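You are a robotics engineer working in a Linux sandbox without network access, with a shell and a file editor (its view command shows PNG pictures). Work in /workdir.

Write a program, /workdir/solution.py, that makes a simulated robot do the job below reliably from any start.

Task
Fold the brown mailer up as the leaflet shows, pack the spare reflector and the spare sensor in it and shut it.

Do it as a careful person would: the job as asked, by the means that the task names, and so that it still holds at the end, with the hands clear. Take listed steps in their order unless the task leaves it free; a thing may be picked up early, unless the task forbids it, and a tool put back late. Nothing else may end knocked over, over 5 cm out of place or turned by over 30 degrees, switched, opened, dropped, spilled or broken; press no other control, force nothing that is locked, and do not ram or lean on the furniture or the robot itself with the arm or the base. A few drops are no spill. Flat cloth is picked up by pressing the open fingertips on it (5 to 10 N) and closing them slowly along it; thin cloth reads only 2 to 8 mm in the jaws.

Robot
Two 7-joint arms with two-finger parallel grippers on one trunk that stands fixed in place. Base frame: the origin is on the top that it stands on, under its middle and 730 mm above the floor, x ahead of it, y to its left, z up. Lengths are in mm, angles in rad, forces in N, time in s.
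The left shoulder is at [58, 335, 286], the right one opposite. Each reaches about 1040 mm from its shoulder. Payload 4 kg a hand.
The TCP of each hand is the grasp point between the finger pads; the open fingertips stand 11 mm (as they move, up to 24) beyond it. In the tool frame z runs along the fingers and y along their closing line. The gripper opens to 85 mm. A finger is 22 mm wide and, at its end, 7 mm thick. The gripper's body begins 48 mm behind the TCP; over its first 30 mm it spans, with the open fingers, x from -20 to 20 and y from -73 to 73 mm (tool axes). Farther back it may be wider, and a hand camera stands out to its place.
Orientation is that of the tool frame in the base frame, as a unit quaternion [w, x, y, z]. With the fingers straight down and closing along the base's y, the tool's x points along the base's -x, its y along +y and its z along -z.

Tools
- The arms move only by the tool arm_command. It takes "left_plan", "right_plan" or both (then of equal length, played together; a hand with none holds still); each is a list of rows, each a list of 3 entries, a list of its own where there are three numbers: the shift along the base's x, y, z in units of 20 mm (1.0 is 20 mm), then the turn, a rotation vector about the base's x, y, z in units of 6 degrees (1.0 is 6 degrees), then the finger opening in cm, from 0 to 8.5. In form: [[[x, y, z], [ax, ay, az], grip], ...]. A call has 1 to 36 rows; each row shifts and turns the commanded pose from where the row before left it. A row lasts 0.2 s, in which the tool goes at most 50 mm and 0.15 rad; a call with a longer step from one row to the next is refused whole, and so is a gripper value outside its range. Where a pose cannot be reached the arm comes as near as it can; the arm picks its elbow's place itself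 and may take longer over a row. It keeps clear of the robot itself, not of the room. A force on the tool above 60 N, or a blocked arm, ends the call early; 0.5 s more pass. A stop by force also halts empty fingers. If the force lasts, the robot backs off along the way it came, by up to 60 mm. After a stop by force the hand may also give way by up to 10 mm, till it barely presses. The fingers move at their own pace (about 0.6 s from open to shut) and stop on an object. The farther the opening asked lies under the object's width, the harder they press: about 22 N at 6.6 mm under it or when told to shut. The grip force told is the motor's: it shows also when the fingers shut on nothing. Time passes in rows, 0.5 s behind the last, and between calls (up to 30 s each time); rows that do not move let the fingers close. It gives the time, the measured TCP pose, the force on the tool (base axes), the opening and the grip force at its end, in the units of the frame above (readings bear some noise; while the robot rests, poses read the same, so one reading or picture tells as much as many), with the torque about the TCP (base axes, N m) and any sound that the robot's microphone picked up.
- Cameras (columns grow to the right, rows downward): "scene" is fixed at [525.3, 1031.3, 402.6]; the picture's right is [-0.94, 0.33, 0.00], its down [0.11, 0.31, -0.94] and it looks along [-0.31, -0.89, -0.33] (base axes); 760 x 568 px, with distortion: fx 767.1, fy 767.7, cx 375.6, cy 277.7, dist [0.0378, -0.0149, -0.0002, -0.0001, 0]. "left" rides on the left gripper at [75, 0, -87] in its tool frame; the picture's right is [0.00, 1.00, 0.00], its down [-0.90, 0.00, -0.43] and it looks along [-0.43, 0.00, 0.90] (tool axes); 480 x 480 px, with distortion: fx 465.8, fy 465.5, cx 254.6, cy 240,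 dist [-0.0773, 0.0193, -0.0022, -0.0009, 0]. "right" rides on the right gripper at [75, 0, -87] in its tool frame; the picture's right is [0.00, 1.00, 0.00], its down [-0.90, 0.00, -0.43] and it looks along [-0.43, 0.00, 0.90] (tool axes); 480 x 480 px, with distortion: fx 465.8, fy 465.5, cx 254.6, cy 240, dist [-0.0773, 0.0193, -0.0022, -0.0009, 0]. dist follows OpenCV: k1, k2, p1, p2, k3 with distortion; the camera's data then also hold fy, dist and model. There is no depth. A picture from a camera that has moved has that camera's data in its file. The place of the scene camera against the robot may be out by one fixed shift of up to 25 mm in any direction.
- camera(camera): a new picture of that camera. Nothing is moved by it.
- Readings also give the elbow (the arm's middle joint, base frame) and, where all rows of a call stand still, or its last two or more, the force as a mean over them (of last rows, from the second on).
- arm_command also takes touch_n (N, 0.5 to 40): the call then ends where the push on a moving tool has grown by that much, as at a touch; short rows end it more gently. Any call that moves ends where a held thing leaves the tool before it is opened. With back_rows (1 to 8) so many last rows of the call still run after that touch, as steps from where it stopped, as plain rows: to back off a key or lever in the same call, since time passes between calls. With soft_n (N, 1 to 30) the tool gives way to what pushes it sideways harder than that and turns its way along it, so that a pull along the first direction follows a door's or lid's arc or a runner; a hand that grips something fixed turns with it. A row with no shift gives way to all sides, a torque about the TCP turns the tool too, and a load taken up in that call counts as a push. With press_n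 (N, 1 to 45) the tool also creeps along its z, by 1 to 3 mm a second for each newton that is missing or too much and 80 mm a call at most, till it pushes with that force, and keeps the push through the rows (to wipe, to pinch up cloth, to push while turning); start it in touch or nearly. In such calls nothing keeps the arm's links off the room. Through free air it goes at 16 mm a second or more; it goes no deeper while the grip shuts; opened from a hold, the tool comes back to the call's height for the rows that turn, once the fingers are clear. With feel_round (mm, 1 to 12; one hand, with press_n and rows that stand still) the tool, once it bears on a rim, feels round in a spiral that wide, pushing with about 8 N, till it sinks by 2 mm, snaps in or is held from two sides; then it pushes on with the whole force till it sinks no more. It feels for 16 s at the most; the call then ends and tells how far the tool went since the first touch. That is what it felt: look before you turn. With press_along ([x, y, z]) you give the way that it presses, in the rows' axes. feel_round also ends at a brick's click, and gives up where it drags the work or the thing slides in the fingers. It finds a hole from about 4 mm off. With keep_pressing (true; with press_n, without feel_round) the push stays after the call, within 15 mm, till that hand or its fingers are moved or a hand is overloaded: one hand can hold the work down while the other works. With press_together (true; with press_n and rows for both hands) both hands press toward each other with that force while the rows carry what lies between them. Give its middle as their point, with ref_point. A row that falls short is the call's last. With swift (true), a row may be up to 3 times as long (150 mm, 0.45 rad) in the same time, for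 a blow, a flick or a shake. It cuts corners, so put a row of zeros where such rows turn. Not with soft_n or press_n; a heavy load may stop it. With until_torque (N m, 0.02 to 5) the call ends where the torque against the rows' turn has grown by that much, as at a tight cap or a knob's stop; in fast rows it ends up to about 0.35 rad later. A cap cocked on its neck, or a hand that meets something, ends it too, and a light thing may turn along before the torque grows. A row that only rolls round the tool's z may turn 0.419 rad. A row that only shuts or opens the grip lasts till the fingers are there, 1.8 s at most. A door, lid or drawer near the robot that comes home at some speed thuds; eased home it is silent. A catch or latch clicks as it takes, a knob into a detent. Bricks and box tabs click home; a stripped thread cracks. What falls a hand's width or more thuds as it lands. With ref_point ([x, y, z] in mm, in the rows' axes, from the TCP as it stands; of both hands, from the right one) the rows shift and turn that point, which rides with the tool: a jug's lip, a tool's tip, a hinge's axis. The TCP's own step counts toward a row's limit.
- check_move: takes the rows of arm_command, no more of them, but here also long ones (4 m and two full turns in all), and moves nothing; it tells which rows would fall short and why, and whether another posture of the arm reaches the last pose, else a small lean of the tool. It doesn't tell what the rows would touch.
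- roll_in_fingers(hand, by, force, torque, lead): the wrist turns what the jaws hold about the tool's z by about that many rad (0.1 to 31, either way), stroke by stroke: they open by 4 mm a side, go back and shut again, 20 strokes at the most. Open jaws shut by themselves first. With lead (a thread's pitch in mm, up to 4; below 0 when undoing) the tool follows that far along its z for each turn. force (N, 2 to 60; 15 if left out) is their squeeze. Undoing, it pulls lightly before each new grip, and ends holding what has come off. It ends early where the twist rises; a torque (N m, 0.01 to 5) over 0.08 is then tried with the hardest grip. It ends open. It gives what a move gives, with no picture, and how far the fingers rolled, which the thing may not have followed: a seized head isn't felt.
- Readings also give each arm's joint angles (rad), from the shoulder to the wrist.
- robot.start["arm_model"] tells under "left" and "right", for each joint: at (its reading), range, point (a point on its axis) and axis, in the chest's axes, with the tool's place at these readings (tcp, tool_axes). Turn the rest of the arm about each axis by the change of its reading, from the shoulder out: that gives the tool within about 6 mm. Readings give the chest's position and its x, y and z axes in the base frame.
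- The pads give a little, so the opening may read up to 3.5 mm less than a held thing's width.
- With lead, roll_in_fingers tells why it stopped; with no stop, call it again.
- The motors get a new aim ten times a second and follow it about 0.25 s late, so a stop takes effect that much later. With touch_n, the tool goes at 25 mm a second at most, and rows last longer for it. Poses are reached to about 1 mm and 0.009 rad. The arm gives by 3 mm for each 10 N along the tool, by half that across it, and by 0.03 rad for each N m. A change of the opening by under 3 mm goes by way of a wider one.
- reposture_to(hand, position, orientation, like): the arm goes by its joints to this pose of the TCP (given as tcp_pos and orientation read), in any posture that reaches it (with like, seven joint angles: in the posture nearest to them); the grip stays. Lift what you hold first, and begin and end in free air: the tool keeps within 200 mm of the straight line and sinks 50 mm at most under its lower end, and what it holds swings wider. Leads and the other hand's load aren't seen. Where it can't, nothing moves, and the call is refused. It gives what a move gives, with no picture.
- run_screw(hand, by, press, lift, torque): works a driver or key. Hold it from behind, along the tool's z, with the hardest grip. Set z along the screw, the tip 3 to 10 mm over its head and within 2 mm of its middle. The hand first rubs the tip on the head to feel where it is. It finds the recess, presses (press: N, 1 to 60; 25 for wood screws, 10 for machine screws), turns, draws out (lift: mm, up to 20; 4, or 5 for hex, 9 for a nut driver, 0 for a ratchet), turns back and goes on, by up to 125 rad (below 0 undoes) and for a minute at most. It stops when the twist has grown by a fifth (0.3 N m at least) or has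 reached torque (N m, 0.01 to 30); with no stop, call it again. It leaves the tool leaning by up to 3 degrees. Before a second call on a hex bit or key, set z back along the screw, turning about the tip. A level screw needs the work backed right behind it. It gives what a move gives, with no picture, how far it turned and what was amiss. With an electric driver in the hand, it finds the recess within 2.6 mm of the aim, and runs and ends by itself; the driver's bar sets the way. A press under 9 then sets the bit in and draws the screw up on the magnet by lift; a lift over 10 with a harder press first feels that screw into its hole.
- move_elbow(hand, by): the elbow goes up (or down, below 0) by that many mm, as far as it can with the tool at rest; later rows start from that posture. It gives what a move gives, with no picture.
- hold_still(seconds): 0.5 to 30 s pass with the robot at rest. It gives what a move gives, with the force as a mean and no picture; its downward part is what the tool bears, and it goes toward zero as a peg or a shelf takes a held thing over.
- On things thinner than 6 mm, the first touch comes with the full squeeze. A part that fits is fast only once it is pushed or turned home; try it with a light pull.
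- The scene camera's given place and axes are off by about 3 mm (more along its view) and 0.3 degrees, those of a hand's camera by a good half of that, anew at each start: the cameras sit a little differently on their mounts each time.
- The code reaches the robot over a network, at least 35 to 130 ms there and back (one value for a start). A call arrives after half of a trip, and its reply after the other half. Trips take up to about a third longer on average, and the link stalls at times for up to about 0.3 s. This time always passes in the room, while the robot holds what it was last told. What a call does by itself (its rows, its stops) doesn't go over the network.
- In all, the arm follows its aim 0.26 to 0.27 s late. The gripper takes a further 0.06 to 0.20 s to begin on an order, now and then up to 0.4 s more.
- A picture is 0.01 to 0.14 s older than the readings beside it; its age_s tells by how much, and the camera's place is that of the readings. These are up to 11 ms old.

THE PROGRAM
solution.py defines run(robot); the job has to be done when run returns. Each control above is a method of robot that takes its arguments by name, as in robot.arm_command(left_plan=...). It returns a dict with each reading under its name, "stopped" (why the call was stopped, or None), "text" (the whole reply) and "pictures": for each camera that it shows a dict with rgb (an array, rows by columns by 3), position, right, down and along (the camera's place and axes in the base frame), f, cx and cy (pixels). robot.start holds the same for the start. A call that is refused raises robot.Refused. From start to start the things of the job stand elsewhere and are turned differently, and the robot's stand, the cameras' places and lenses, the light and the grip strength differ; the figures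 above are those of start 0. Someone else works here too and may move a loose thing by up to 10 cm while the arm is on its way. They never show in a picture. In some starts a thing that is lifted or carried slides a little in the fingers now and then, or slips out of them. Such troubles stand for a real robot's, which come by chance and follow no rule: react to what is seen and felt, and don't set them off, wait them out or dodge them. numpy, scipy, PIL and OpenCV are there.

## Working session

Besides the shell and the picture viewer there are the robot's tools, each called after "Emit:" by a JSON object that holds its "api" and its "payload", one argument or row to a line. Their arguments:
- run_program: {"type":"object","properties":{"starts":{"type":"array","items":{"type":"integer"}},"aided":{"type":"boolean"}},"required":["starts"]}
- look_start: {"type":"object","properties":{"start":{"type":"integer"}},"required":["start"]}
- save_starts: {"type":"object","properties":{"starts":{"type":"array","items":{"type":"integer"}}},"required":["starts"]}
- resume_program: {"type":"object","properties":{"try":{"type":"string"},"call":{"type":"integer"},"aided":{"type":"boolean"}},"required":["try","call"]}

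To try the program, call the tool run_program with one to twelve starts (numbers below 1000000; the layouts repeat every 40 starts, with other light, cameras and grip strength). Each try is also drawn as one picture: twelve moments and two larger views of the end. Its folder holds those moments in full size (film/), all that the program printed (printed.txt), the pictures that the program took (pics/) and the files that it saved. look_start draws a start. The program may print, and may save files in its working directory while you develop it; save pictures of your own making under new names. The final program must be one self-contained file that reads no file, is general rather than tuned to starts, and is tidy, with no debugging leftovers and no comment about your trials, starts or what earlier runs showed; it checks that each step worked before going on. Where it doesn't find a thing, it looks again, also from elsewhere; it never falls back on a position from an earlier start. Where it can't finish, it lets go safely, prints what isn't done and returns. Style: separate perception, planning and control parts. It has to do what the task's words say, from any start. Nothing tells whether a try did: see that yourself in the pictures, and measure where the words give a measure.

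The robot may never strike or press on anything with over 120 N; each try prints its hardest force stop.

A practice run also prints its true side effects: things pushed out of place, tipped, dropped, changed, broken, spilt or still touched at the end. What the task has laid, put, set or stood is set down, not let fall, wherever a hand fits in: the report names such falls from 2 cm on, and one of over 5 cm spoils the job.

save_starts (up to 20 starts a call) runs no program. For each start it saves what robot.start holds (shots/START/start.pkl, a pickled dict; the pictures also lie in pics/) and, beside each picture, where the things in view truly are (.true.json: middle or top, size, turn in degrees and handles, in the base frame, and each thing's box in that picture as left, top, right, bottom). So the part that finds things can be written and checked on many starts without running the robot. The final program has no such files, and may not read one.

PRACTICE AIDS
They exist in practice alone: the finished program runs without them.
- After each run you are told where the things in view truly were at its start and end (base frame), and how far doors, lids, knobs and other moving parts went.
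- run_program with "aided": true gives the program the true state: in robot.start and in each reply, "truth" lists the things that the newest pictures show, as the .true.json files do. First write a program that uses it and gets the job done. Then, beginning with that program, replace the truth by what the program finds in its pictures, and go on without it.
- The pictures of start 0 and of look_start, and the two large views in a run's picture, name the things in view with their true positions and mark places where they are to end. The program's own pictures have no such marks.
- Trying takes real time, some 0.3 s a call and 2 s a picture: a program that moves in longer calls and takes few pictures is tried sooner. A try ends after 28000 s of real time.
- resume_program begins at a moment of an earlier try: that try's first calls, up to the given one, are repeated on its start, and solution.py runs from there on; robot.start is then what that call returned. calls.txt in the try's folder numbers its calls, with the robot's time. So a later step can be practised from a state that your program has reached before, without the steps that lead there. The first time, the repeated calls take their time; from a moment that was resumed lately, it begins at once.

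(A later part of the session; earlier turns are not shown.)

```bash
cd /workdir; cat dev/base.py dev/lib.py dev/s1.py
```

```text
import numpy as np, cv2, pickle
from scipy.spatial.transform import Rotation as Rot
np.set_printoptions(precision=1, suppress=True, linewidth=200)
A=np.array; rad=np.radians
EZ=A([0,0,1.])
def unit(v):
    v=np.asarray(v,float); return v/np.linalg.norm(v)
def q2R(q): return Rot.from_quat([q[1],q[2],q[3],q[0]]).as_matrix()
def R2q(R):
    q=Rot.from_matrix(R).as_quat(); return [float(q[3]),float(q[0]),float(q[1]),float(q[2])]
def rv(v): return Rot.from_rotvec(v).as_matrix()
def lg(R): return Rot.from_matrix(R).as_rotvec()
def frame(z,x):
    z=unit(z); x=np.asarray(x,float); x=unit(x-z*(x@z)); return np.column_stack([x,np.cross(z,x),z])
def campose(pos,target,up):
    al=unit(np.array(target,float)-pos); up=np.array(up,float); dn=-unit(up-al*(up@al))
    x=-0.902*dn-0.432*al; z=-0.432*dn+0.902*al
    R=frame(z,x); return np.array(pos,float)-R@[75,0,-87],R
def tipz(w): return 11+np.sqrt(57.5**2-(w/2-5.5)**2)-44
SH={'front wall':'F','back wall':'B','lid':'Lid','tuck flap':'T','left front ear':'lfe','right front ear':'rfe','left back ear':'lbe','right back ear':'rbe','left outer wall':'lO','left wall top':'lT','left inner wall':'lI','right outer wall':'rO','right wall top':'rT','right inner wall':'rI','left lid wing':'lW','right lid wing':'rW'}
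LOG=open('log.txt','w')
def log(*a): print(*a,file=LOG,flush=True)
class Bot:
    def __init__(s,robot):
        s.r=robot; s.last=robot.start; s.T={}
        s.g={h:float(np.clip(robot.start[h+'_opening'],0,85)) for h in('left','right')}
        s.c={h:s.pose(h) for h in('left','right')}
        s.note(robot.start)
    def note(s,r):
        s.seen=[t['name'] for t in r.get('truth',[])]
        for t in r.get('truth',[]): s.T[t['name']]=t
    def pose(s,h): return np.array(s.last[h+'_tcp_pos']),q2R(s.last[h+'_orientation'])
    def F(s,h): return A(s.last[h+'_contact_force'])
    def box(s):
        t=s.T['brown mailer']; O=A(t['centre']); O[2]=0
        y=rad(t['yaw'])
        return O,rv([0,0,y])
    def state(s):
        t=s.T['brown mailer']
        return f"box {t['centre'][0]:.0f},{t['centre'][1]:.0f},{t['centre'][2]:.0f} {t['yaw']:.0f} t{t['tilt']} "+' '.join(f"{v}={s.T['brown mailer '+k]['now']:.0f}" for k,v in SH.items() if 'brown mailer '+k in s.seen and abs(s.T['brown mailer '+k]['now'])>0.5)
    def shot(s,c='scene'):
        r=s.r.camera(camera=c); s.note(r); return r['pictures'][c]
    def move(s,v=45,w=0.14,tag='',quiet=False,**kw):
        """left=/right= lists of (p,R,g)"""
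        W={h:kw.pop(h) for h in('left','right') if h in kw}
        N=max(len(x) for x in W.values()); rows={h:[] for h in W}; done=[]; full={h:[] for h in W}
        for i in range(N):
            seg={}
            for h,L in W.items():
                p,R,g=L[min(i,len(L)-1)]; p0,R0=s.c[h]
                p=p0 if p is None else A(p,float); R=R0 if R is None else R; g=s.g[h] if g is None else g
                seg[h]=(p-p0,lg(R@R0.T),g); s.c[h]=(p,R); s.g[h]=g; full[h].append((p,R,g))
            n=int(max(1,max(max(np.ceil(np.linalg.norm(d)/v),np.ceil(np.linalg.norm(t)/w)) for d,t,g in seg.values())))
            for h,(d,t,g) in seg.items(): rows[h]+=[[list(d/n/20),list(np.degrees(t)/n/6),g/10]]*n
            done+=[i]*n
        n=len(next(iter(rows.values())))
        for i in range(0,n,36):
            s.last=s.r.arm_command(**{h+'_plan':rows[h][i:i+36] for h in W},**kw); s.note(s.last)
            if s.last['stopped']: break
        if (not quiet or s.last['stopped']) and 'left the tool' not in (s.last['stopped'] or ''):
            o=tag
            for h in W:
                p,R=s.pose(h); f=lambda v:','.join(f'{x:.0f}' for x in v); o+=f" {h[0]} p{f(p)} e{f(p-s.c[h][0])} F{f(s.F(h))} g{s.last[h+'_opening']:.0f}"+(f" j7={s.last[h+'_joint angles'][6]}" if abs(s.last[h+'_joint angles'][6])>2.6 else '')
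            log(o,'|',s.state() if 'brown mailer' in s.T else '',s.last['stopped'] or '',*[l[:200] for l in s.last['text'].split('\n') if 'reach' in l or 'sound' in l or 'heard' in l or 'click' in l])
        if s.last['stopped'] or 'press_n' in kw or 'soft_n' in kw or 'out of reach' in s.last['text']:
            end={h:s.c[h] for h in W}
            for h in W: s.c[h]=s.pose(h)
            if s.last['stopped'] and 'left the tool' in s.last['stopped']:
                k=done[min(n-1,i+int(s.last['stopped'].split('row ')[1].split()[0].strip(':'))-1)]; s.move(v=v,w=w,quiet=quiet,tag=tag,**{h:full[h][k:] for h in W})
        return s.last
    def go(s,h,p=None,R=None,g=None,**kw): return s.move(**{h:[(p,R,g)]},**kw)
EX=A([1.,0,0]); EY=A([0,1.,0])
def Rz(a): return rv(EZ*rad(a))
def tool(az,fwd=0,side=0):
    """fingers down, camera side toward azimuth az; wrist leaned toward +x by fwd and +y by side"""
    return rv(A([-rad(side),rad(fwd),0]))@frame(-EZ,Rz(az)@EX)
def corners(w,which=(1,-1)):
    t=tipz(w); c=[]
    for s in which:
        for x in (1,-1):
            c+=[(x*10.5,s*(w/2+6.5),t),(x*10.5,s*(w/2+.5),t),(x*11,s*(w/2+7),t-1),(x*11,s*(w/2),t-1),(x*8,s*(w/2+13),t-6.5)]
    return A(c)
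def tipc(R,w): return R[:,2]*tipz(w)
def sup(R,w,d): return ((corners(w)@R.T-tipc(R,w))@d).max()
def stand(R,w,p):
    """TCP with the tips' middle over p and lowest corner at p's height"""
    return A(p,float)+EZ*sup(R,w,-EZ)-tipc(R,w)
def push(R,H,e0,n0,a,r,w=0):
    """closed tip on the outer face of a panel hinged at H (flat dir e0, folds toward n0), folded by a"""
    a=rad(a); e=e0*np.cos(a)+n0*np.sin(a); n=n0*np.cos(a)-e0*np.sin(a)
    return H+e*r-n*(1.5+sup(R,w,n))-tipc(R,w)
class Dev(Bot):
    def fix(s):
        s.O,s.M=s.box(); s.U,s.V=s.M[:,0],s.M[:,1]; s.W=s.M@Rz(-90)
    def P(s,u,v,z): return s.O+s.M@[u,v,z]
    def R(s,az,fwd=0,side=0): return s.W@tool(az,fwd,side)
    def az(s,h,R=None):
        R=s.c[h][1] if R is None else R
        z=R[:,2]; x=rv(lg_to(z,-EZ))@R[:,0]; return np.degrees(np.arctan2(x[1],x[0]))
    def travel(s,h,p,R,g=None,z=None,**kw):
        """up, over (turning the way that the last joint allows), down"""
        p0,R0=s.c[h]; z=max(p0[2],p[2]) if z is None else z
        a0,a1=s.az(h),s.az(h,R); j=s.last[h+'_joint angles'][6]
        base=A([60,330 if h=='left' else -330]); b=lambda p,R:np.degrees(np.arctan2(*((p-309.5*R[:,2])[:2]-base)[::-1]))
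        wrap=lambda a:(a+180)%360-180
        r0=wrap(a0-b(p0,R0)); r1=wrap(a1-b(p,R))
        d=r1-r0+b(p,R)-b(p0,R0)
        T0=lg_to(-EZ,R0[:,2]); T1=lg_to(-EZ,R[:,2]); n=int(abs(d)//60)+1
        L=[([p0[0],p0[1],z],R0,None)]
        for k in np.linspace(0,1,n+1)[1:]:
            q=p0+(p-p0)*k; q[2]=z; L.append((q,rv(T0+(T1-T0)*k)@tool(a0+d*k),g))
        L.append((p,R,g)); L+=[(p,R,g)]*3
        s.move(**{h:L},quiet=True,**kw)
        if not s.last['stopped']: s.c[h]=s.pose(h)
    def hold(s,h,p,R,w=85,depth=12,z=None):
        s.travel(h,stand(R,w,p+EZ*8),R,w,z=z)
        s.go(h,stand(R,w,p-EZ*depth),v=5,tag='hold')
    def up(s,h,dz=60): s.go(h,s.c[h][0]+EZ*dz,quiet=True)
    def lift(s,h,R,H,e0,L,pre=11,z=None):
        """first pass: friction-lift the free edge of a flat panel a little; H hinge point at z=1.5"""
        def F(d,zz): 
            q=H+e0*(d+7); q[2]=zz; return stand(R,0,q)
        s.travel(h,F(L+7,5),R,0,z=z)
        W=[(F(L+7,-1.2),R,0),(F(L+1,-1.2),R,0),(F(L-5,-1.2),R,0),(F(L-pre,-1.2),R,0),(F(L-pre,-1.2),R,0)]
        W+=[(F(L*np.cos(rad(a))-pre,L*np.sin(rad(a))-3),R,0) for a in (15,30,42)]
        s.move(**{h:W},v=20,tag='lift')
        s.move(**{h:[(F(L+3,22),R,0),(F(L+16,14),R,0),(F(L+16,2),R,0)]},v=12,tag='rel')
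    def rise(s,h,R,H,e0,L,top=80,R2=None,dbg=False):
        """second pass: from below the lifted edge"""
        R2=R if R2 is None else R2
        def F(a,pre,under,R):
            q=H+e0*(L*np.cos(rad(a))+1.5*np.sin(rad(a))+13-pre); q[2]=max(1,1.5+L*np.sin(rad(a))-under); return (stand(R,0,q),R,0)
        W=[F(10,8,12,R),F(20,8,12,R),F(32,8,14,R),F(45,6,17,R),F(57,3,20,R),F(68,0,20,R),F(80,0,20,R)]
        if dbg:
            for w in W: s.move(**{h:[w]},v=12,tag='rise')
        else: s.move(**{h:W},v=12,tag='rise')
def edge(R,H,e0,a,L,under=20):
    """closed finger's side against the free edge of a rising panel"""
    q=H+e0*(L*np.cos(rad(a))+1.5*np.sin(rad(a))+13); q[2]=max(2,1.5+L*np.sin(rad(a))-under); return stand(R,0,q)
def lg_to(a,b):
    c=np.cross(a,b); n=np.linalg.norm(c)
    return c*0 if n<1e-9 else c/n*np.arctan2(n,a@b)
HAND={1:'left',-1:'right'}
def holder(b,s,z=150): b.hold(HAND[-s],b.P(-s*85,56,3),b.R(-s*78),z=z)
def carry(b):
    b.shot(); b.fix()
    b.travel('left',A([450,250,250.]),tool(-90))
    b.hold('right',b.P(0,35,3),b.R(180),z=200); b.fix(); h='left'; R=b.R(-90); H=b.P(40,-66.5,1.5)
    b.lift(h,R,H,-b.V,63,z=150); b.rise(h,R,H,-b.V,63)
    b.move(left=[(edge(R,H,-b.V,a,66),R,0) for a in (68,55,40,25)],v=12,tag='rel'); b.fix()
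    R=b.R(-90,20)
    def G(a,r,w): return (b.P(40,-66.5-r*np.cos(rad(a)),1.5+r*np.sin(rad(a)))-tipc(R,w),R,w)
    p,_,_=G(48,38,60); b.travel(h,p-R[:,2]*35,R,60,z=100)
    b.move(left=[G(48,38,60),G(58,38,40),G(66,38,20),G(70,38,0)]+[(None,None,0)]*3,v=8,tag='pinch')
    b.up('right',30); b.fix()
    O=A([280,0,0.]); M=Rz(90); p,R0=b.c[h]
    b.go(h,O+M@b.M.T@(p-b.O),M@b.M.T@R0,v=8,w=0.03,tag='carry'); b.fix()
    b.hold('right',b.P(-15,50,3),b.R(180,-10),z=60); R=b.c[h][1]; b.move(left=[(None,None,60)]*3+[(b.c[h][0]-R[:,2]*35+b.V*-15,R,60)],tag='open'); b.fix()
def overfold(b):
    h='left'; R=b.R(-90); H=b.P(35,-66.5,1.5); R2=b.R(-90,20,5)
    b.travel(h,edge(R,H,-b.V,25,72),R,0,z=110)
    b.move(left=[(edge(R,H,-b.V,a,63),R,0) for a in (40,55,68,80)]+[(push(R,H,-b.V,EZ,a,48),R,0) for a in (95,110)]+[(push(R2,H,-b.V,EZ,a,52),R2,0) for a in (125,140)],v=8,tag='140')
    for a in (160,175,181):
        b.go(h,push(R2,H,-b.V,EZ,min(a,175),52)-EZ*max(0,a-175)*.9,v=3,tag=str(a))
    b.move(left=[(push(R2,H,-b.V,EZ,a,52),R2,0) for a in (165,150,135,120,100,85)]+[(stand(R2,0,b.P(35,-100,52)),R2,0)],v=8,tag='rest')
def frontear(b,s):
    b.fix(); h=HAND[s]; R=b.R(0,10); H=b.P(s*104.5,-66.5,32)
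    b.travel(h,push(R,H,s*b.U,b.V,-65,45),R,0,z=130)
    b.move(**{h:[(push(R,H,s*b.U,b.V,a,45),R,0) for a in list(range(-40,161,20))+[175]]},v=10,tag='175')
    b.move(**{h:[(push(R,H,s*b.U,b.V,a,45),R,0) for a in (160,140,120,100,80,65)]},v=10,tag='rest')
def backear(b,s):
    b.fix(); h=HAND[s]; R=b.R(0,25); H=b.P(s*104.5,98,1.5)
    b.lift(h,R,H,s*b.U,62.5,pre=9,z=130); b.rise(h,R,H,s*b.U,62.5)
    b.move(**{h:[(push(R,H,s*b.U,EZ,a,46),R,0) for a in (95,110,125,140,155,166,175)]},v=8,tag='175')
    b.move(**{h:[(push(R,H,s*b.U,EZ,a,46),R,0) for a in (160,140,120,100,85)]+[(stand(R,0,b.P(s*140,98,46)),R,0)]},v=10,tag='rest')
def chain(b,s):
    b.fix(); h=HAND[s]; R=b.R(0,12); H=b.P(s*176,15,1.5)
    b.lift(h,R,H,s*b.U,63,z=130); b.rise(h,R,H,s*b.U,63)
    b.move(**{h:[(edge(R,H,s*b.U,a,66),R,0) for a in (68,55,40,20)]},v=12,tag='rel')
def swap(b,s):
    b.travel(HAND[-s],b.P(-s*230,-120,170),b.R(0),z=170); b.travel(HAND[s],b.P(s*230,-120,170),b.R(0),z=170); b.fix(); holder(b,s)
```

```bash
cd /workdir; cat dev/s2.py dev/s3.py dev/top.py dev/cam.py dev/lay.py
```

```text
def ang(b,n): return b.T['brown mailer '+n]['now']
SN={1:'right',-1:'left'}
def sidehold(b,s,z=150): b.hold(HAND[s],b.P(s*140,-15,3),b.R(s*78),w=60,z=z)
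def earpose(b,s,t,a,bb,lean,dz=0):
    t=rad(t); return b.P(s*104.5,66.5+a*np.cos(t)-bb*np.sin(t),1.5+a*np.sin(t)+bb*np.cos(t)+dz),b.R(180,lean)
def grab(b,sides,t,a,bb,l):
    for s in sides:
        p,R=earpose(b,s,t,a,bb,l); b.travel(HAND[s],p-R[:,2]*45,R,45,z=max(120,b.c[HAND[s]][0][2]))
    b.move(**{HAND[s]:[(*earpose(b,s,t,a,bb,l),45)]+[(None,None,0)]*4 for s in sides},v=15,tag='pinch')
def stroke(b,sides,t0,t1,a,bb,l0,dz):
    T=np.linspace(t0,t1,9)[1:]
    for TT in (T,):
        b.move(**{HAND[s]:[(*earpose(b,s,t,a,bb,l0+t-t0,-dz*(t-t0)/(t1-t0)),0) for t in TT] for s in sides},v=8,tag='stroke')
def letgo(b,s):
    h=HAND[s]; p,R=b.c[h]; b.move(**{h:[(p,R,40)]*3+[(p-R[:,2]*45+EZ*15,R,40)]},tag='open')
def raiseback(b,s):
    """the hand of side -s ends holding"""
    b.fix(); grab(b,(1,-1),0,25,54,0); O=b.O.copy(); M=b.M.copy()
    def at(x,t,dz):
        b.O=A([x,0,0.]); b.M=Rz(90); b.W=np.eye(3); return {HAND[k]:(*earpose(b,k,t,25,54,t,-dz),0) for k in (1,-1)}
    for L in ([(380,0,0)],[(380,8,0),(380,16,0)],[(375,24,.5),(345,32,1)],[(310,40,1),(280,48,1.5)]):
        Q=[at(*x) for x in L]; b.move(**{h:[q[h] for q in Q] for h in Q[0]},v=12,tag='slide')
    for k in (-s,s): letgo(b,k); grab(b,(k,),46,50,45,-3)
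    stroke(b,(1,-1),46,89,50,45,-3,2.5); letgo(b,s)
def one(b,R,w,s,q,n):
    """TCP with the finger nearer the box's middle touching the plane (q,n) from n's side"""
    k=-s*np.sign(R[:,1]@b.U); C=corners(w,(k,))@R.T; m=R@A([0,k*(w/2+3.5),tipz(w)])
    return q+n*((C-m)@-n).max()-m
def roll(b,s,v=30,dbg=True):
    b.fix(); h=HAND[s]; R=b.R(0,17); U=s*b.U
    d=lambda a:U*np.cos(rad(a))+EZ*np.sin(rad(a))
    def E(o,i,gap=0):
        q=b.P(s*108,v,1.5)+70*d(o)+62*d(o+i)+U*(13+gap); q[2]=max(4,q[2]-25)
        return (stand(R,0,q),R,0)
    def F(o,t,i,r,w=0):
        q=b.P(s*108,v,1.5)+63*d(o)+7*d(o+t)+r*d(o+t+i); n=d(o+t+i-90)
        return (one(b,R,w,s,q+n*1.5,n),R,w)
    T=lambda u,z:(stand(R,0,b.P(s*u,v,z)),R,0)
    def run(W,tag,v):
        if dbg:
            for x in W: b.move(**{h:[x]},v=v,tag=tag)
        else: b.move(**{h:W},v=v,tag=tag)
    b.travel(h,E(0,25,8)[0],R,0,z=130)
    b.move(**{h:[E(0,35),E(2,50),E(10,60),E(18,68)]+[F(o,10,62,36) for o in (30,45,60,75,90)]},v=8,tag='pass1')
    b.move(**{h:[F(75,7,52,36),F(60,4,40,36),F(52,2,36,34)]},v=8,tag='back')
    b.move(**{h:[F(58,3,40,20),F(66,4,44,8),F(80,4,44,7)]},v=6,tag='slide')
    b.move(**{h:[T(108,80),T(104,77),T(101,74),T(99,70),T(99,66),T(100,63),T(102,60),T(103,58),T(103,58)]},tag='crease',v=2)
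    b.move(**{h:[T(103,70),T(125,80),T(160,80),(None,None,50),(None,None,50)]},v=8,tag='off')
    def at(tilt,z,w,du=0):
        R=b.R(0,17,-s*tilt); return (stand(R,9,b.P(s*(104.5+du),v,z)),R,w)
    def jaw(w,z): return (stand(R,w,b.P(s*(110-w/2),v,z)),R,w)
    b.move(**{h:[F(42,42,30,35,50),F(60,50,40,35,50),F(75,58,46,35,50),F(90,66,52,35,50)]},v=8,quiet=True)
    run([jaw(44,28),jaw(40,16),jaw(40,6),jaw(30,6),jaw(22,7),jaw(15,8)],'roll',4)
    b.move(**{h:[at(0,8,0)]*3},v=3,tag='shut')
    b.move(**{h:[at(3,7,0,.5),at(6,7,0,1)]+[(None,None,0)]*2},v=3,tag='tilt')
    b.move(**{h:[at(0,7,0),at(0,7,24),at(0,7,24),at(0,7,24)]},v=3,tag='open')
    R=b.R(0,12); top=lambda z,w=0:(stand(R,0,b.P(s*104,10,z)),R,w)
    b.move(**{h:[top(78,24),top(78),top(78),top(78),top(68)]},v=20,quiet=True)
    b.move(**{h:[top(58),top(58),top(58)]},v=2,tag='click'); b.move(**{h:[top(78)]},tag='up')
def wallhold(b,s,v=25):
    b.fix(); h=HAND[s]; R=b.R(0,15); p=stand(R,9,b.P(s*104.5,v,20))
    b.travel(h,p+EZ*60,R,40); b.move(**{h:[(p,R,40)]+[(p,R,0)]*4+[(p-EZ*2.5,R,0)]},v=20,tag='wallhold')
def frontpush(b,s):
    b.fix(); h=HAND[s]; R=b.R(0,17); H=b.P(s*55,-66.5,1.5)
    b.travel(h,push(R,H,-b.V,EZ,62,50),R,0,z=130)
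    b.move(**{h:[(push(R,H,-b.V,EZ,a,50),R,0) for a in (80,90,95,95,95)]},v=6,tag='fpush')
    b.move(**{h:[(push(R,H,-b.V,EZ,a,50),R,0) for a in (85,70,60)]},v=6,tag='frest')
def pick(b,h,name,az,lean):
    t=b.T[name]; c=A(t['centre']); R=Rz(az)@tool(0,lean); w=t['size'][1]
    p=stand(R,w,A([c[0],c[1],3.]))+Rz(az)@EX*0
    p[:2]+=c[:2]-(p+R[:,2]*(tipz(w)-6))[:2]
    b.travel(h,p+EZ*60,R,80,z=max(200,b.c[h][0][2]))
    b.move(**{h:[(p,R,80)]+[(p,R,w-8)]*5},v=20,tag='pick'); b.go(h,p+EZ*120,tag='lifted')
    return R.T@(c-p),w
def place(b,h,off,w,u,v,lean,hz):
    R=b.R(0,lean); p=b.P(u,v,3+hz)-R@off
    b.travel(h,b.P(np.sign(u)*280,-60,170),R,z=170); b.move(**{h:[(b.P(u,-50,170),R,None),(p+EZ*110+b.V*-10,R,None)]},quiet=True)
    b.move(**{h:[(p+EZ*12,R,None)]},v=30,quiet=True); b.move(**{h:[(p,R,None)]*3},v=6,tag='set')
    b.move(**{h:[(p,R,w+10)]*4+[(p-R[:,2]*25+EZ*10,R,w+10),(p-R[:,2]*70+EZ*60,R,w+10)]},v=30,tag='out')
def D(b,a): return EZ*np.cos(rad(a))-b.V*np.sin(rad(a))
def tuck(b,s):
    wallhold(b,-s,-20); h=HAND[s]; u=s*20
    def G(th,d,r,w):
        R=b.R(s*90,d); q=b.P(u,66.5,64.5)+130*D(b,th)+r*D(b,d)
        return (q-tipc(R,w),R,w)
    p,R,_=G(-7,-3,28,60); b.travel(h,p+EZ*55,R,60,z=330)
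    b.move(**{h:[G(-7,-3,28,60)]+[G(-7,-3,28,0)]*4},v=20,tag='pinch')
    b.move(**{h:[G(th,d,28,0) for th,d in ((-8,15),(-14,35),(-22,55),(-28,70),(-32,80),(-32,80))]},v=10,w=.1,tag='turn')
    b.move(**{h:[G(-10,68,28,0),G(14,68,28,0),G(6,60,28,0)]+[G(6,60,28,40)]*3+[G(6,60,85,40)]},v=15,w=.1,tag='off')
    b.travel(h,b.P(s*260,-60,260),b.R(s*60),z=300)
    h=HAND[-s]; p,R=b.c[h]; b.move(**{h:[(p,R,35)]*3+[(p+EZ*100,R,35),(b.P(-s*260,-60,200),R,35)]},tag='open')
def wingpose(b,s,th,om,w,back=0,r=80,d=42,tilt=20):
    e=D(b,th); x=s*b.U*np.cos(rad(om))+D(b,th+90)*np.sin(rad(om)); R=frame(-(e*np.cos(rad(tilt))+x*np.sin(rad(tilt))),x)
    return (b.P(s*96.5,66.5,64.5)+r*e+d*x-tipc(R,w)-R[:,2]*back,R,w)
def wings(b):
    b.shot(); b.fix()
    for s in (1,-1):
        p,R,w=wingpose(b,s,5,0,70,45); b.travel(HAND[s],p,R,70,z=250)
    def both(L,**kw): b.move(**{HAND[s]:[wingpose(b,s,*x) for x in L] for s in (1,-1)},**kw)
    both([(5,0,70)]+[(5,0,0)]*4,v=20,tag='pinch')
    both([(4,om,0) for om in (20,40,60,80,95,95)],v=12,w=.12,tag='turn')
    both([(th,95,0) for th in (12,22,32)],v=8,tag='in')
    both([(th,93,0) for th in (42,50,50)],v=8,tag='in')
def shut(b,s):
    """side s: tuck finger; side -s: lid finger"""
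    hA,hB=HAND[s],HAND[-s]; RB=b.R(180,-10); RA=b.R(0,22); H=b.P(0,69,64.5)
    def leave(k): b.move(**{HAND[k]:[wingpose(b,k,50,90,22)]*4+[wingpose(b,k,50,90,22,75)]},v=25,tag='leave')
    def L(th,r=24,dp=1.5): return (push(RB,H,EZ,-b.V,th,r)+dp*D(b,th+90),RB,0)
    def K(th,ph,r,u=0): return (push(RA,H+s*u*b.U+130*D(b,th),EZ,-b.V,th+ph,r),RA,0)
    leave(-s); b.move(**{hB:[(b.P(-s*190,-120,160),b.R(0,45),0),(b.P(-s*190,-60,230),b.R(0,0),0)]},quiet=True)
    b.travel(hB,L(50,24,-12)[0],RB,0,z=230); b.move(**{hB:[L(50,24,-3),L(52),L(52)]},v=5,tag='lidfinger')
    leave(s); b.move(**{hA:[(b.P(s*190,-130,170),b.R(0,45),0),(b.P(s*120,-110,220),RA,0),K(52,30,45)]},tag='over')
    for x in ((53,60,44),(53,80,40),(53,100,36),(54,112,34)): b.move(**{hA:[K(*x)]*2,hB:[(None,None,0)]},v=6,tag='tuck')
    for th,ph in ((60,111),(65,109),(70,107)): b.move(**{hA:[K(th,ph,32)]*2,hB:[L(th+1)]*2},v=5,tag='down')
    b.move(**{hA:[(b.c[hA][0]-b.V*25+EZ*10,RA,0),(b.P(0,-90,150),RA,0)]},tag='away')
    b.move(**{hB:[L(80),L(88),L(92),L(92)]},v=3,tag='lid')
    R=b.R(0,10); b.move(**{hA:[(stand(R,0,b.P(0,-45,z)),R,0) for z in (100,75)]},quiet=True); b.move(**{hA:[(stand(R,0,b.P(0,-45,58)),R,0)]*3},v=3,tag='press')
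    b.move(**{h:[(b.c[h][0]+EZ*100,None,None)] for h in (hA,hB)},tag='up')
import pickle,sys,numpy as np,cv2
sys.path.insert(0,'dev')
from cam import *
s=0.2
ims=[]
for k in range(40):
    c=pickle.load(open(f'shots/{k}/start.pkl','rb'))['pictures']['scene']
    yy,xx=np.meshgrid(np.arange(700,-700,-1/s),np.arange(650,-350,-1/s))
    P=np.stack([xx,yy,0*xx],-1)
    px=project(c,P).astype(np.float32)
    px[(P-c['position'])@c['along']<50]=-10
    im=cv2.remap(cv2.GaussianBlur(c['rgb'],(3,3),0),px[...,0],px[...,1],cv2.INTER_LINEAR)
    f=lambda x,y:(int((700-y)*s),int((650-x)*s))
    for x in (300,400): cv2.line(im,f(x,700),f(x,-700),(255,255,0) if x==300 else (0,255,0))
    for p in ((0,0),(60,330),(60,-330)): cv2.circle(im,f(*p),9,(255,0,0))
    cv2.putText(im,str(k),(2,14),0,0.5,(255,255,255),2)
    ims.append(im)
ims+= [ims[0]*0]*2
cv2.imwrite('pics/a.png',np.vstack([np.hstack(ims[i:i+7]) for i in range(0,42,7)])[...,::-1])
import numpy as np, cv2
def project(c,P):
    d=np.asarray(P,float)-c['position']
    z=d@c['along']; x=d@c['right']/z; y=d@c['down']/z
    k=c.get('dist',[0]*5); r2=x*x+y*y; s=1+k[0]*r2+k[1]*r2**2+k[4]*r2**3
    xd=x*s+2*k[2]*x*y+k[3]*(r2+2*x*x); yd=y*s+k[2]*(r2+2*y*y)+2*k[3]*x*y
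    return np.stack([c['f']*xd+c['cx'],c.get('fy',c['f'])*yd+c['cy']],-1)
import json,numpy as np
def truth(i):
    d=json.load(open(f'/workdir/shots/{i}/pics/000_scene.true.json'))
    d=d if isinstance(d,list) else d['things']
    return {t['name']:t for t in d}
```

```bash
cd /workdir; cat dev/model.py dev/fake.py dev/probe.py; cat L.sh mk.sh; ls runs
```

```text
import numpy as np, cv2, pickle
from base import *
def mir(pts): return [(-a,b) for a,b in pts][::-1]
# panels in the flat blank frame: name:(parent,pivot,axis,outline)
PAN={'base':(None,None,None,[(-108,-66.5),(108,-66.5),(108,66.5),(-108,66.5)]),
 'F':('base',(0,-66.5),(-1,0),[(-105.5,-129.5),(105.5,-129.5),(105.5,-66.5),(-105.5,-66.5)]),
 'B':('base',(0,66.5),(1,0),[(-105.5,66.5),(105.5,66.5),(105.5,129.5),(-105.5,129.5)]),
 'Lid':('B',(0,129.5),(1,0),[(-97.5,129.5),(97.5,129.5),(97.5,259.5),(-97.5,259.5)]),
 'T':('Lid',(0,259.5),(1,0),[(-92.5,259.5),(92.5,259.5),(92.5,298),(87,310),(75,315.5),(-75,315.5),(-87,310),(-92.5,298)])}
for s,n in ((1,'r'),(-1,'l')):
    m=lambda p:[(s*a,b) for a,b in p][::s]
    ear=[(104.5,69.5),(163,69.5),(167,73.5),(167,111.5),(142,125),(104.5,127.5)]
    PAN[n+'be']=('B',(s*104.5,0),(0,-s),m(ear))
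    PAN[n+'fe']=('F',(s*104.5,0),(0,-s),m([(a,-b) for a,b in ear][::-1]))
    PAN[n+'O']=('base',(s*108,0),(0,-s),m([(108,-66.5),(114,-68),(171,-68),(171,68),(114,68),(108,66.5)]))
    PAN[n+'T']=(n+'O',(s*171,0),(0,-s),m([(171,-64),(178,-64),(178,64),(171,64)]))
    PAN[n+'I']=(n+'T',(s*178,0),(0,-s),m([(178,-64),(239,-61),(239,61),(178,64)]))
    PAN[n+'W']=('Lid',(s*96.5,0),(0,-s),m([(96.5,131),(104,132.5),(116,138.5),(126,148.5),(138,165.5),(151,186),(151,233),(96.5,252.5)]))
def panels(ang):
    T={}
    for n,(par,pv,ax,o) in PAN.items():
        if par is None: T[n]=(np.eye(3),np.zeros(3)); continue
        Rp,tp=T[par]; R=rv(A([*ax,0])*rad(ang.get(n,0))); c=A([*pv,1.5])
        T[n]=(Rp@R,tp+Rp@(c-R@c))
    return T
def boxpts(lo,hi,st):
    g=[np.linspace(a,b,max(2,int((b-a)/st)+1)) for a,b in zip(lo,hi)]
    P=np.stack(np.meshgrid(*g,indexing='ij'),-1).reshape(-1,3)
    return P[((P==lo)|(P==hi)).any(1)]
_hc={}
def hand(w):
    w=round(w)
    if w in _hc: return _hc[w]
    t=tipz(w); parts={'pad':[],'fing':[],'link':[]}
    for s in(1,-1):
        S=A([1,s,1])
        parts['pad'].append(boxpts(A([-11,w/2,t-37.5]),A([11,w/2+7,t]),2.5)*S)
        parts['fing'].append(boxpts(A([-8,w/2+7,t-42]),A([8,w/2+13,t-6.5]),2.5)*S)
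        a=w/85
        for (y0,z0,y1,z1,r,hx) in ((w/2+7,t-44,13,-81,6,19.5),(w/2+25,t-50,56+12*np.sqrt(a),-64-21*a,6,13),(w/2+7,t-44,w/2+25,t-50,5,8),(56+12*np.sqrt(a),-64-21*a,30,-87,7,10)):
            for k in np.linspace(0,1,14):
                h=hx if (hx<15 or k>0.3) else 13.5
                for an in np.arange(0,6.28,0.8):
                    for x in np.linspace(-h,h,7): parts['link'].append(A([[x,s*(y0+k*(y1-y0)+r*np.cos(an)),z0+k*(z1-z0)+r*np.sin(an)]]))
    parts={k:np.vstack(v) for k,v in parts.items()}
    an=np.arange(0,6.28,0.2)
    cyl=lambda r,z0,z1:np.vstack([np.stack([r*np.cos(an),r*np.sin(an),z+0*an],-1) for z in np.arange(z0,z1,-6.)])
    parts['body']=np.vstack([boxpts(A([-15,-22,-100.]),A([15,22,-48.]),5),boxpts(A([-20,-42,-100.]),A([20,42,-75.]),5),cyl(38,-100,-240),cyl(46,-240,-350),boxpts(A([-56,-16,-118.]),A([-30,16,-82.]),5)])
    parts['cam']=np.vstack([boxpts(A([66,-15,-114.]),A([98,15,-81.]),5),boxpts(A([38,-5,-124.]),A([70,5,-106.]),5),boxpts(A([37,-50,-168.]),A([80,50,-137.]),6)])
    _hc[w]=parts; return parts
def polydist(o,Q):
    o=A(o,float); d=np.full(len(Q),1e9); ins=np.ones(len(Q),bool)
    for a,b in zip(o,np.roll(o,-1,0)):
        e=b-a; t=np.clip((Q-a)@e/(e@e),0,1); d=np.minimum(d,np.linalg.norm(Q-a-t[:,None]*e,axis=1))
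        ins&=(e[0]*(Q[:,1]-a[1])-e[1]*(Q[:,0]-a[0]))>=0
    return np.where(ins,0,d)
def clear(p,R,w,ang,lim=6,skip=()):
    """p,R in box frame -> list of near (part,panel,dist)"""
    out=[]; T=panels(ang)
    for k,H in hand(w).items():
        W=H@R.T+p
        if W[:,2].min()<lim and (k,'table') not in skip: out.append((k,'table',round(W[:,2].min(),1)))
        for n,(Rp,tp) in T.items():
            if (k,n) in skip: continue
            L=(W-tp)@Rp; m=abs(L[:,2]-1.5)<lim+1.5
            if not m.any(): continue
            L=L[m]; d=np.hypot(polydist(PAN[n][3],L[:,:2]),L[:,2]-1.5).min()-1.5
            if d<lim: out.append((k,n,round(d,1)))
    return [(a,b,float(c)) for a,b,c in out]
from scipy.spatial import cKDTree
def handhand(a,b):
    f=lambda p,R,w:np.vstack(list(hand(w).values()))[::3]@R.T+p
    return cKDTree(f(*a)).query(f(*b))[0].min()
AM=pickle.load(open('/workdir/shots/0/start.pkl','rb'))['arm_model']
CH=A([0,0,285.9])
def fk(h,q):
    m=AM[h]; R=np.eye(3); t=np.zeros(3); ax=[]; pt=[]
    for a,c,d in zip(A(m['axis']),A(m['point']),A(q)-m['at']):
        ax.append(R@a); pt.append(R@c+t+CH); Q=rv(unit(a)*d); t=t+R@(c-Q@c); R=R@Q
    return R@m['tcp']+t+CH,R@A(m['tool_axes']),A(ax),A(pt)
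def ik(h,p,R,q,it=40):
    q=A(q,float); lo,hi=A(AM[h]['range']).T
    for i in range(it):
        p0,R0,ax,pt=fk(h,q); e=np.r_[(p-p0)/300,lg(R@R0.T)]
        if np.linalg.norm(e)<1e-4: break
        J=np.vstack([np.cross(ax,p0-pt).T/300,ax.T]); W=np.ones(7)
        for k in range(2):
            dq=W*((J*W).T@np.linalg.solve((J*W)@(J*W).T+1e-4*np.eye(6),e*min(1,0.3/np.linalg.norm(e))))
            W[((q+dq>hi)&(dq>0))|((q+dq<lo)&(dq<0))]=1e-3
        q=np.clip(q+dq,lo,hi)
    return q,np.linalg.norm(e)*300
def wrist(h,p,R): return np.linalg.norm(p-309.5*R[:,2]-[60,330 if h=='left' else -330,286])
def draw(ang,hands,views=((1,-1,.8),(0,-1,.05),(1,0,.05),(0,-.01,1)),s=1.1,c=(0,20,100),size=480):
    ims=[]; T=panels(ang)
    for d in views:
        d=unit(d); r=unit(np.cross(EZ,d)); u=np.cross(d,r); im=np.full((size,size,3),255,np.uint8)
        pr=lambda P:np.stack([size/2+s*(P-c)@r,size/2-s*(P-c)@u],-1).astype(np.int32)
        L=[(n,np.c_[A(PAN[n][3]),np.full(len(PAN[n][3]),1.5)]@R.T+t) for n,(R,t) in T.items()]
        for n,P in sorted(L,key=lambda x:x[1].mean(0)@d): cv2.fillPoly(im,[pr(P)],(150,200,230))
        for n,P in L: cv2.polylines(im,[pr(P)],True,(0,60,120))
        for (p,R,w),col in zip(hands,((200,0,0),(0,130,0),(0,0,200),(150,0,150))*3):
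            q=pr(np.vstack(list(hand(w).values()))@R.T+p); q=q[((q>=0)&(q<size)).all(1)]; im[q[:,1],q[:,0]]=col
        ims.append(im)
    return np.hstack(ims)
"""dry run: python dev/fake.py prog.py [start]  -> reach, joint limits, hand-hand distance"""
import sys,pickle,json; sys.path.insert(0,'/workdir/dev')
from model import *
import model
class Fake:
    class Refused(Exception): pass
    def __init__(s,n,box):
        s.start=pickle.load(open(f'/workdir/shots/{n}/start.pkl','rb')); s.st=dict(s.start); s.n=0
        s.q={h:A(s.start[h+'_joint angles']) for h in('left','right')}
        s.p={h:(A(s.start[h+'_tcp_pos']),q2R(s.start[h+'_orientation']),85) for h in s.q}
        s.truth=[dict(name='brown mailer',centre=[box[0],box[1],2],yaw=box[2],tilt=0)]+[dict(name='brown mailer '+k,now=90) for k in SH]; s.start['truth']=s.truth
    def camera(s,camera): s.n+=1; return dict(truth=s.truth,pictures={camera:None},stopped=None,text='')
    def hold_still(s,**k): return s.st
    def arm_command(s,**k):
        s.n+=1; P={h:k[h+'_plan'] for h in s.q if h+'_plan' in k}; bad={}; hh=1e9
        for i in range(len(next(iter(P.values())))):
            for h,rows in P.items():
                d,t,g=rows[i]; p,R,_=s.p[h]; p=p+A(d)*20; R=rv(rad(A(t)*6))@R; s.p[h]=(p,R,g*10)
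                s.q[h],e=ik(h,p,R,s.q[h]); w=wrist(h,p,R)
                if e>1: bad[h+' ik']=max(bad.get(h+' ik',0),round(e))
                if w<252: bad[h+' wrist']=min(bad.get(h+' wrist',999),round(w))
                if abs(s.q[h][6])>2.85: bad[h+' j7']=round(s.q[h][6],2)
                if abs(s.q[h][5])>1.95: bad[h+' j6']=round(s.q[h][5],2)
            if np.linalg.norm(s.p['left'][0]-s.p['right'][0])<300 and i%2==0: hh=min(hh,handhand(s.p['left'],s.p['right']))
        if hh<35: bad['hh']=round(hh)
        if bad: print('   !!',s.n,bad,{h:s.p[h][0] for h in P})
        for h,(p,R,g) in s.p.items(): s.st.update({h+'_tcp_pos':list(p),h+'_orientation':R2q(R),h+'_opening':g,h+'_joint angles':list(s.q[h]),h+'_contact_force':[0,0,0]})
        s.st.update(stopped=None,text='',truth=s.truth); return dict(s.st)
if __name__=='__main__':
    G={}; exec(open(sys.argv[1]).read(),G); pr=print
    G['print']=lambda *a,**k:None
    f=Fake(int(sys.argv[2]) if len(sys.argv)>2 else 14,(280,0,90)); G['run'](f); print('calls',f.n)
class View:
    def __init__(s,*a): pass
def run(robot):
    arms=Arms(robot)
    for az,x,y in((-90,300,240),(0,380,150),(90,300,240)):
        arms.travel({HAND[s]:(vec(x,s*y,400),tool(s*az),OPEN) for s in(1,-1)})
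        for h in HANDS: arms.picture(h)
    arms.travel({HAND[s]:(vec(380,s*300,330),tool(0),OPEN) for s in(1,-1)})
    for n in('spare reflector','spare sensor'):
        if n not in TRUTH: continue
        t=TRUTH[n]; c=vec(*t['centre']); s=1 if c[1]>0 else -1; C=[]
        for k in(s,-s):
            for a in(t['yaw'],t['yaw']+180):
                for l in range(0,43,3):
                    R=turn(UP,a)@tool(0,l); g=tips_at(c,R,80); W=wrist_from_shoulder(HAND[k],g[0],R)
                    if 262<np.linalg.norm(W)<715 and abs(wrap(a-bearing(W)))<150:
                        Wp=W+SHOULDER[HAND[k]]
                        C.append((l+(45 if k!=s else 0)+(100 if k==s and Wp[0]<130 and l>15 else 0)+(30 if l>12 and abs(Wp[1])>max(450,abs(c[1])+40) else 0),k,g)); break
        for cost,k,g in sorted(C,key=lambda x:x[0]):
            h=HAND[k]; pre=shifted(g,UP*120); dbg(n,c,cost,h)
            if arms.reaches(h,arms.route(h,pre,250)+[g]):
                arms.travel({h:pre},250); arms.picture(h); arms.follow(h,[shifted(g,UP*50)]*4); arms.picture(h)
                arms.travel({h:(vec(380,k*300,330),tool(0),OPEN)}); break
#!/bin/bash
d=$(ls -d /workdir/runs/* | tail -${2:-1} | head -1); echo $d $(tail -1 $d/calls.txt); cat $d/log.txt | tail -${1:-100} | sed -E 's/[lr][fb]e=[0-9]* //g; s/[lr][OTI]=[0-9]* //g'; date
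#!/bin/bash
# mk.sh files... : build solution.py from dev parts
cd /workdir; cat dev/base.py dev/lib.py "$@" > solution.py
002_start1
004_start9
005_start15
006_start14
007_start14
008_start14
009_start14
010_start14
011_start14
012_start14
013_start14
014_start14
015_start14
016_start14
017_start14
018_start14
019_start14
020_start14
021_start14
022_start14
023_start14
024_start14
025_start14
026_start14
027_start14
028_start14
029_start14
030_start14
031_start14
032_start14
033_start14
034_start14
035_start14
036_start14
037_start14
038_start14
039_start14
040_start11
040_start12
040_start22
040_start23
040_start3
040_start9
```

```bash
cd /workdir; ls runs/040_start11 runs/040_start11/pics; cat runs/040_start11/calls.txt | head -40; python3 -c "
import json
d=json.load(open('runs/040_start11/pics/'+sorted(__import__('os').listdir('runs/040_start11/pics'))[0])) if 0 else None
"; cat runs/040_start11/pics/*right.json | head -30; head -c 1500 runs/040_start11/shots.jsonl
```

```text
runs/040_start11:
calls.txt
film
film.png
log.txt
pics
printed.txt
shots.jsonl
solution.py

runs/040_start11/pics:
000_left.json
000_left.png
000_right.json
000_right.png
000_scene.json
000_scene.png
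002_left.json
002_left.png
003_right.json
003_right.png
006_left.json
006_left.png
007_right.json
007_right.png
009_left.json
009_left.png
010_right.json
010_right.png
015_left.json
015_left.png
018_left.json
018_left.png
023_right.json
023_right.png
025_right.json
025_right.png
1 4.4 s arm_command
2 4.5 s camera
3 4.5 s camera
4 8.5 s arm_command
5 8.6 s camera
6 8.7 s camera
7 12.7 s arm_command
8 12.8 s camera
9 12.8 s camera
10 17.0 s arm_command
11 17.1 s check_move
12 20.5 s arm_command
13 20.5 s camera
14 22.1 s arm_command
15 22.2 s camera
16 25.9 s arm_command
17 26.0 s check_move
18 30.6 s arm_command
19 30.6 s camera
20 32.2 s arm_command
21 32.3 s camera
22 37.3 s arm_command
{"position": [380.5, -296.1, 389.9], "right": [0.0018, 1.0, 0.0016], "down": [0.9027, -0.0023, 0.4302], "along": [0.4302, 0.0006, -0.9027], "f": 465.8, "cx": 254.6, "cy": 240.0, "fy": 465.5, "dist": [-0.0773, 0.0193, -0.0022, -0.0009, 0], "model": "radial", "age_s": 0.14}{"position": [300.7, -165.7, 486.7], "right": [1.0, -0.0025, -0.0016], "down": [-0.0015, -0.9019, 0.4319], "along": [-0.0025, -0.4319, -0.9019], "f": 465.8, "cx": 254.6, "cy": 240.0, "fy": 465.5, "dist": [-0.0773, 0.0193, -0.0022, -0.0009, 0], "model": "radial", "age_s": 0.14}{"position": [454.9, -148.4, 487.6], "right": [-0.0014, -1.0, 0.0034], "down": [-0.9028, 0.0027, 0.4298], "along": [-0.4299, -0.0025, -0.9028], "f": 465.8, "cx": 254.6, "cy": 240.0, "fy": 465.5, "dist": [-0.0773, 0.0193, -0.0022, -0.0009, 0], "model": "radial", "age_s": 0.125}{"position": [299.8, -315.0, 487.1], "right": [-1.0, -0.0001, -0.0049], "down": [-0.0022, 0.9037, 0.4281], "along": [0.0044, 0.4281, -0.9037], "f": 465.8, "cx": 254.6, "cy": 240.0, "fy": 465.5, "dist": [-0.0773, 0.0193, -0.0022, -0.0009, 0], "model": "radial", "age_s": 0.133}{"position":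 [196.2, -518.0, 186.6], "right": [-0.9922, -0.1243, 0.0016], "down": [-0.0744, 0.6036, 0.7938], "along": [-0.0997, 0.7875, -0.6081], "f": 465.8, "cx": 254.6, "cy": 240.0, "fy": 465.5, "dist": [-0.0773, 0.0193, -0.0022, -0.0009, 0], "model": "radial", "age_s": 0.126}{"position": [197.8, -518.2, 115.3], "right": [-0.9922, -0.1241, 0.0015], "down": [-0.0743, 0.604, 0.7935], "along": [-0.0994, 0.7873, -0.6086], "f": 465.8, "cx": 254.6, "cy": 240.0, "fy": 465.5, "dist": [-0.0773, 0.0193, -0.0022, -0.0009, 0], "model": "radial", "age_s": 0.116}{"camera": "left", "at": "run:278", "truth": {"brown mailer": {"name": "brown mailer", "centre": [219.0, -35.0, 2.0], "size": [216.0, 133.0, 3.0], "yaw": 91.0, "tilt": 0, "foot_top_z": [0.0, 3.0]}, "spare reflector": {"name": "spare reflector", "centre": [278.0, 355.0, 9.0], "size": [82.0, 52.0, 18.0], "yaw": 46.0, "tilt": 0, "foot_top_z": [0.0, 18.0]}, "brown mailer inside": {"name": "brown mailer inside", "top": [215.0, -35.0, 3.0], "size": [172.0, 106.0], "yaw": 91.0}, "spare sensor": {"name": "spare sensor", "centre": [183.0, -407.0, 11.0], "size": [82.0, 42.0, 21.0], "yaw": 97.0, "tilt": 0, "foot_top_z": [0.0, 21.0]}, "brown mailer right front ear": {"name": "brown mailer right front ear", "centre": [315.0, 100.0, 2.0], "handles": [[310.0, 125.0, 2.0]], "moves": "turns", "axis": [1.0, 0.01, 0.0], "pivot": [317.0, 70.0, 2.0], "now": -0.0, "shut_open": [90.0, 0.0]}, "brown mailer left front ear": {"name": "brown mailer left front ear", "centre": [317.0, -169.0, 2.0], "handles": [[313.0, -194.0, 2.0]], "moves": "turns", "axis": [-1.0, -0.01, 0.0], "pivot": [319.0, -139.0, 2.0], "now": -0.0, "shut_open": [90.0, 0.0]}, "brown mailer front wall": {"name": "brown mailer front wall", "centre": [317.0, -34.0, 2.0], "moves": "turns", "axis":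 [0.01, -1.0, 0.0], "pivot": [286.0, -35.0, 2.0], "now": 0.0, "shut_open": [90.0, 0.0]}, "brown mailer left inner wall": {"name": "brown mailer left inner wall", "centre": [221.0, -245.0, 2.0], "handles": [[221.0, -268.0, 2.0]], "moves": "turns
```

```bash
cd /workdir; cat > dev/sheet.py <<'EOF'
import sys,glob,cv2,numpy as np
def sheet(files,out,cols=4,size=360):
    ims=[]
    for f in files:
        im=cv2.imread(f) if isinstance(f,str) else f
        h,w=im.shape[:2]; k=size/max(h,w); im=cv2.resize(im,(int(w*k),int(h*k)),interpolation=cv2.INTER_AREA)
        c=np.zeros((size,size,3),np.uint8); c[:im.shape[0],:im.shape[1]]=im
        if isinstance(f,str): cv2.putText(c,f.split('/')[-1][:-4],(3,14),0,0.45,(0,255,255),1)
        ims.append(c)
    while len(ims)%cols: ims.append(ims[0]*0)
    cv2.imwrite(out,np.vstack([np.hstack(ims[i:i+cols]) for i in range(0,len(ims),cols)]))
if __name__=='__main__':
    sheet(sys.argv[3:],'/workdir/pics/a.png',int(sys.argv[1]),int(sys.argv[2]))
EOF
python3 dev/sheet.py 5 330 $(ls runs/040_start11/pics/*.png | grep -v 000_[lr]) $(ls runs/040_start3/pics/*.png | grep -v 000_[lr] | head -9)
```

```text
(no output)
```

View /workdir/pics/a.png

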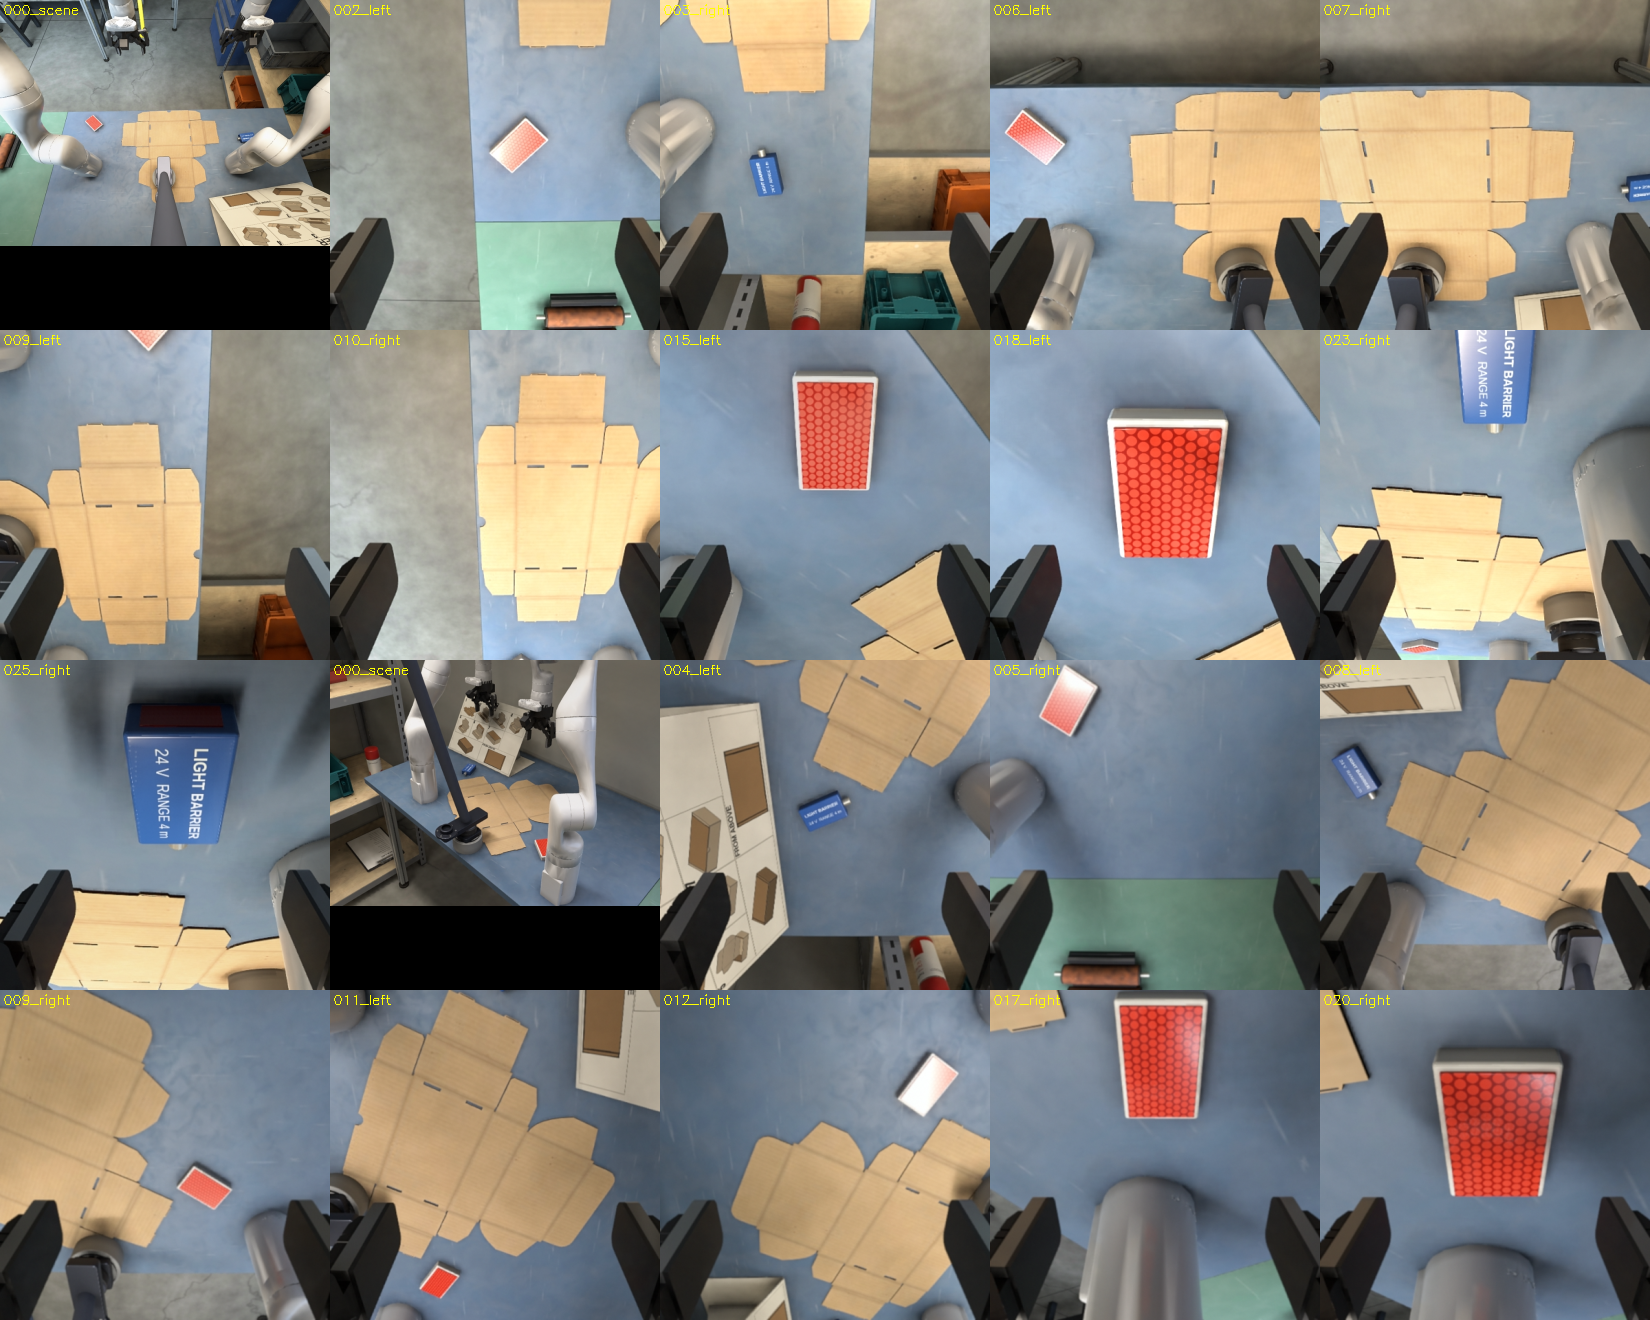

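```bash
cd /workdir; python3 dev/sheet.py 8 240 $(for s in 9 12 22 23; do ls runs/040_start$s/pics/*.png | grep -v 000_ | head -10; done)
```

```text
(no output)
```

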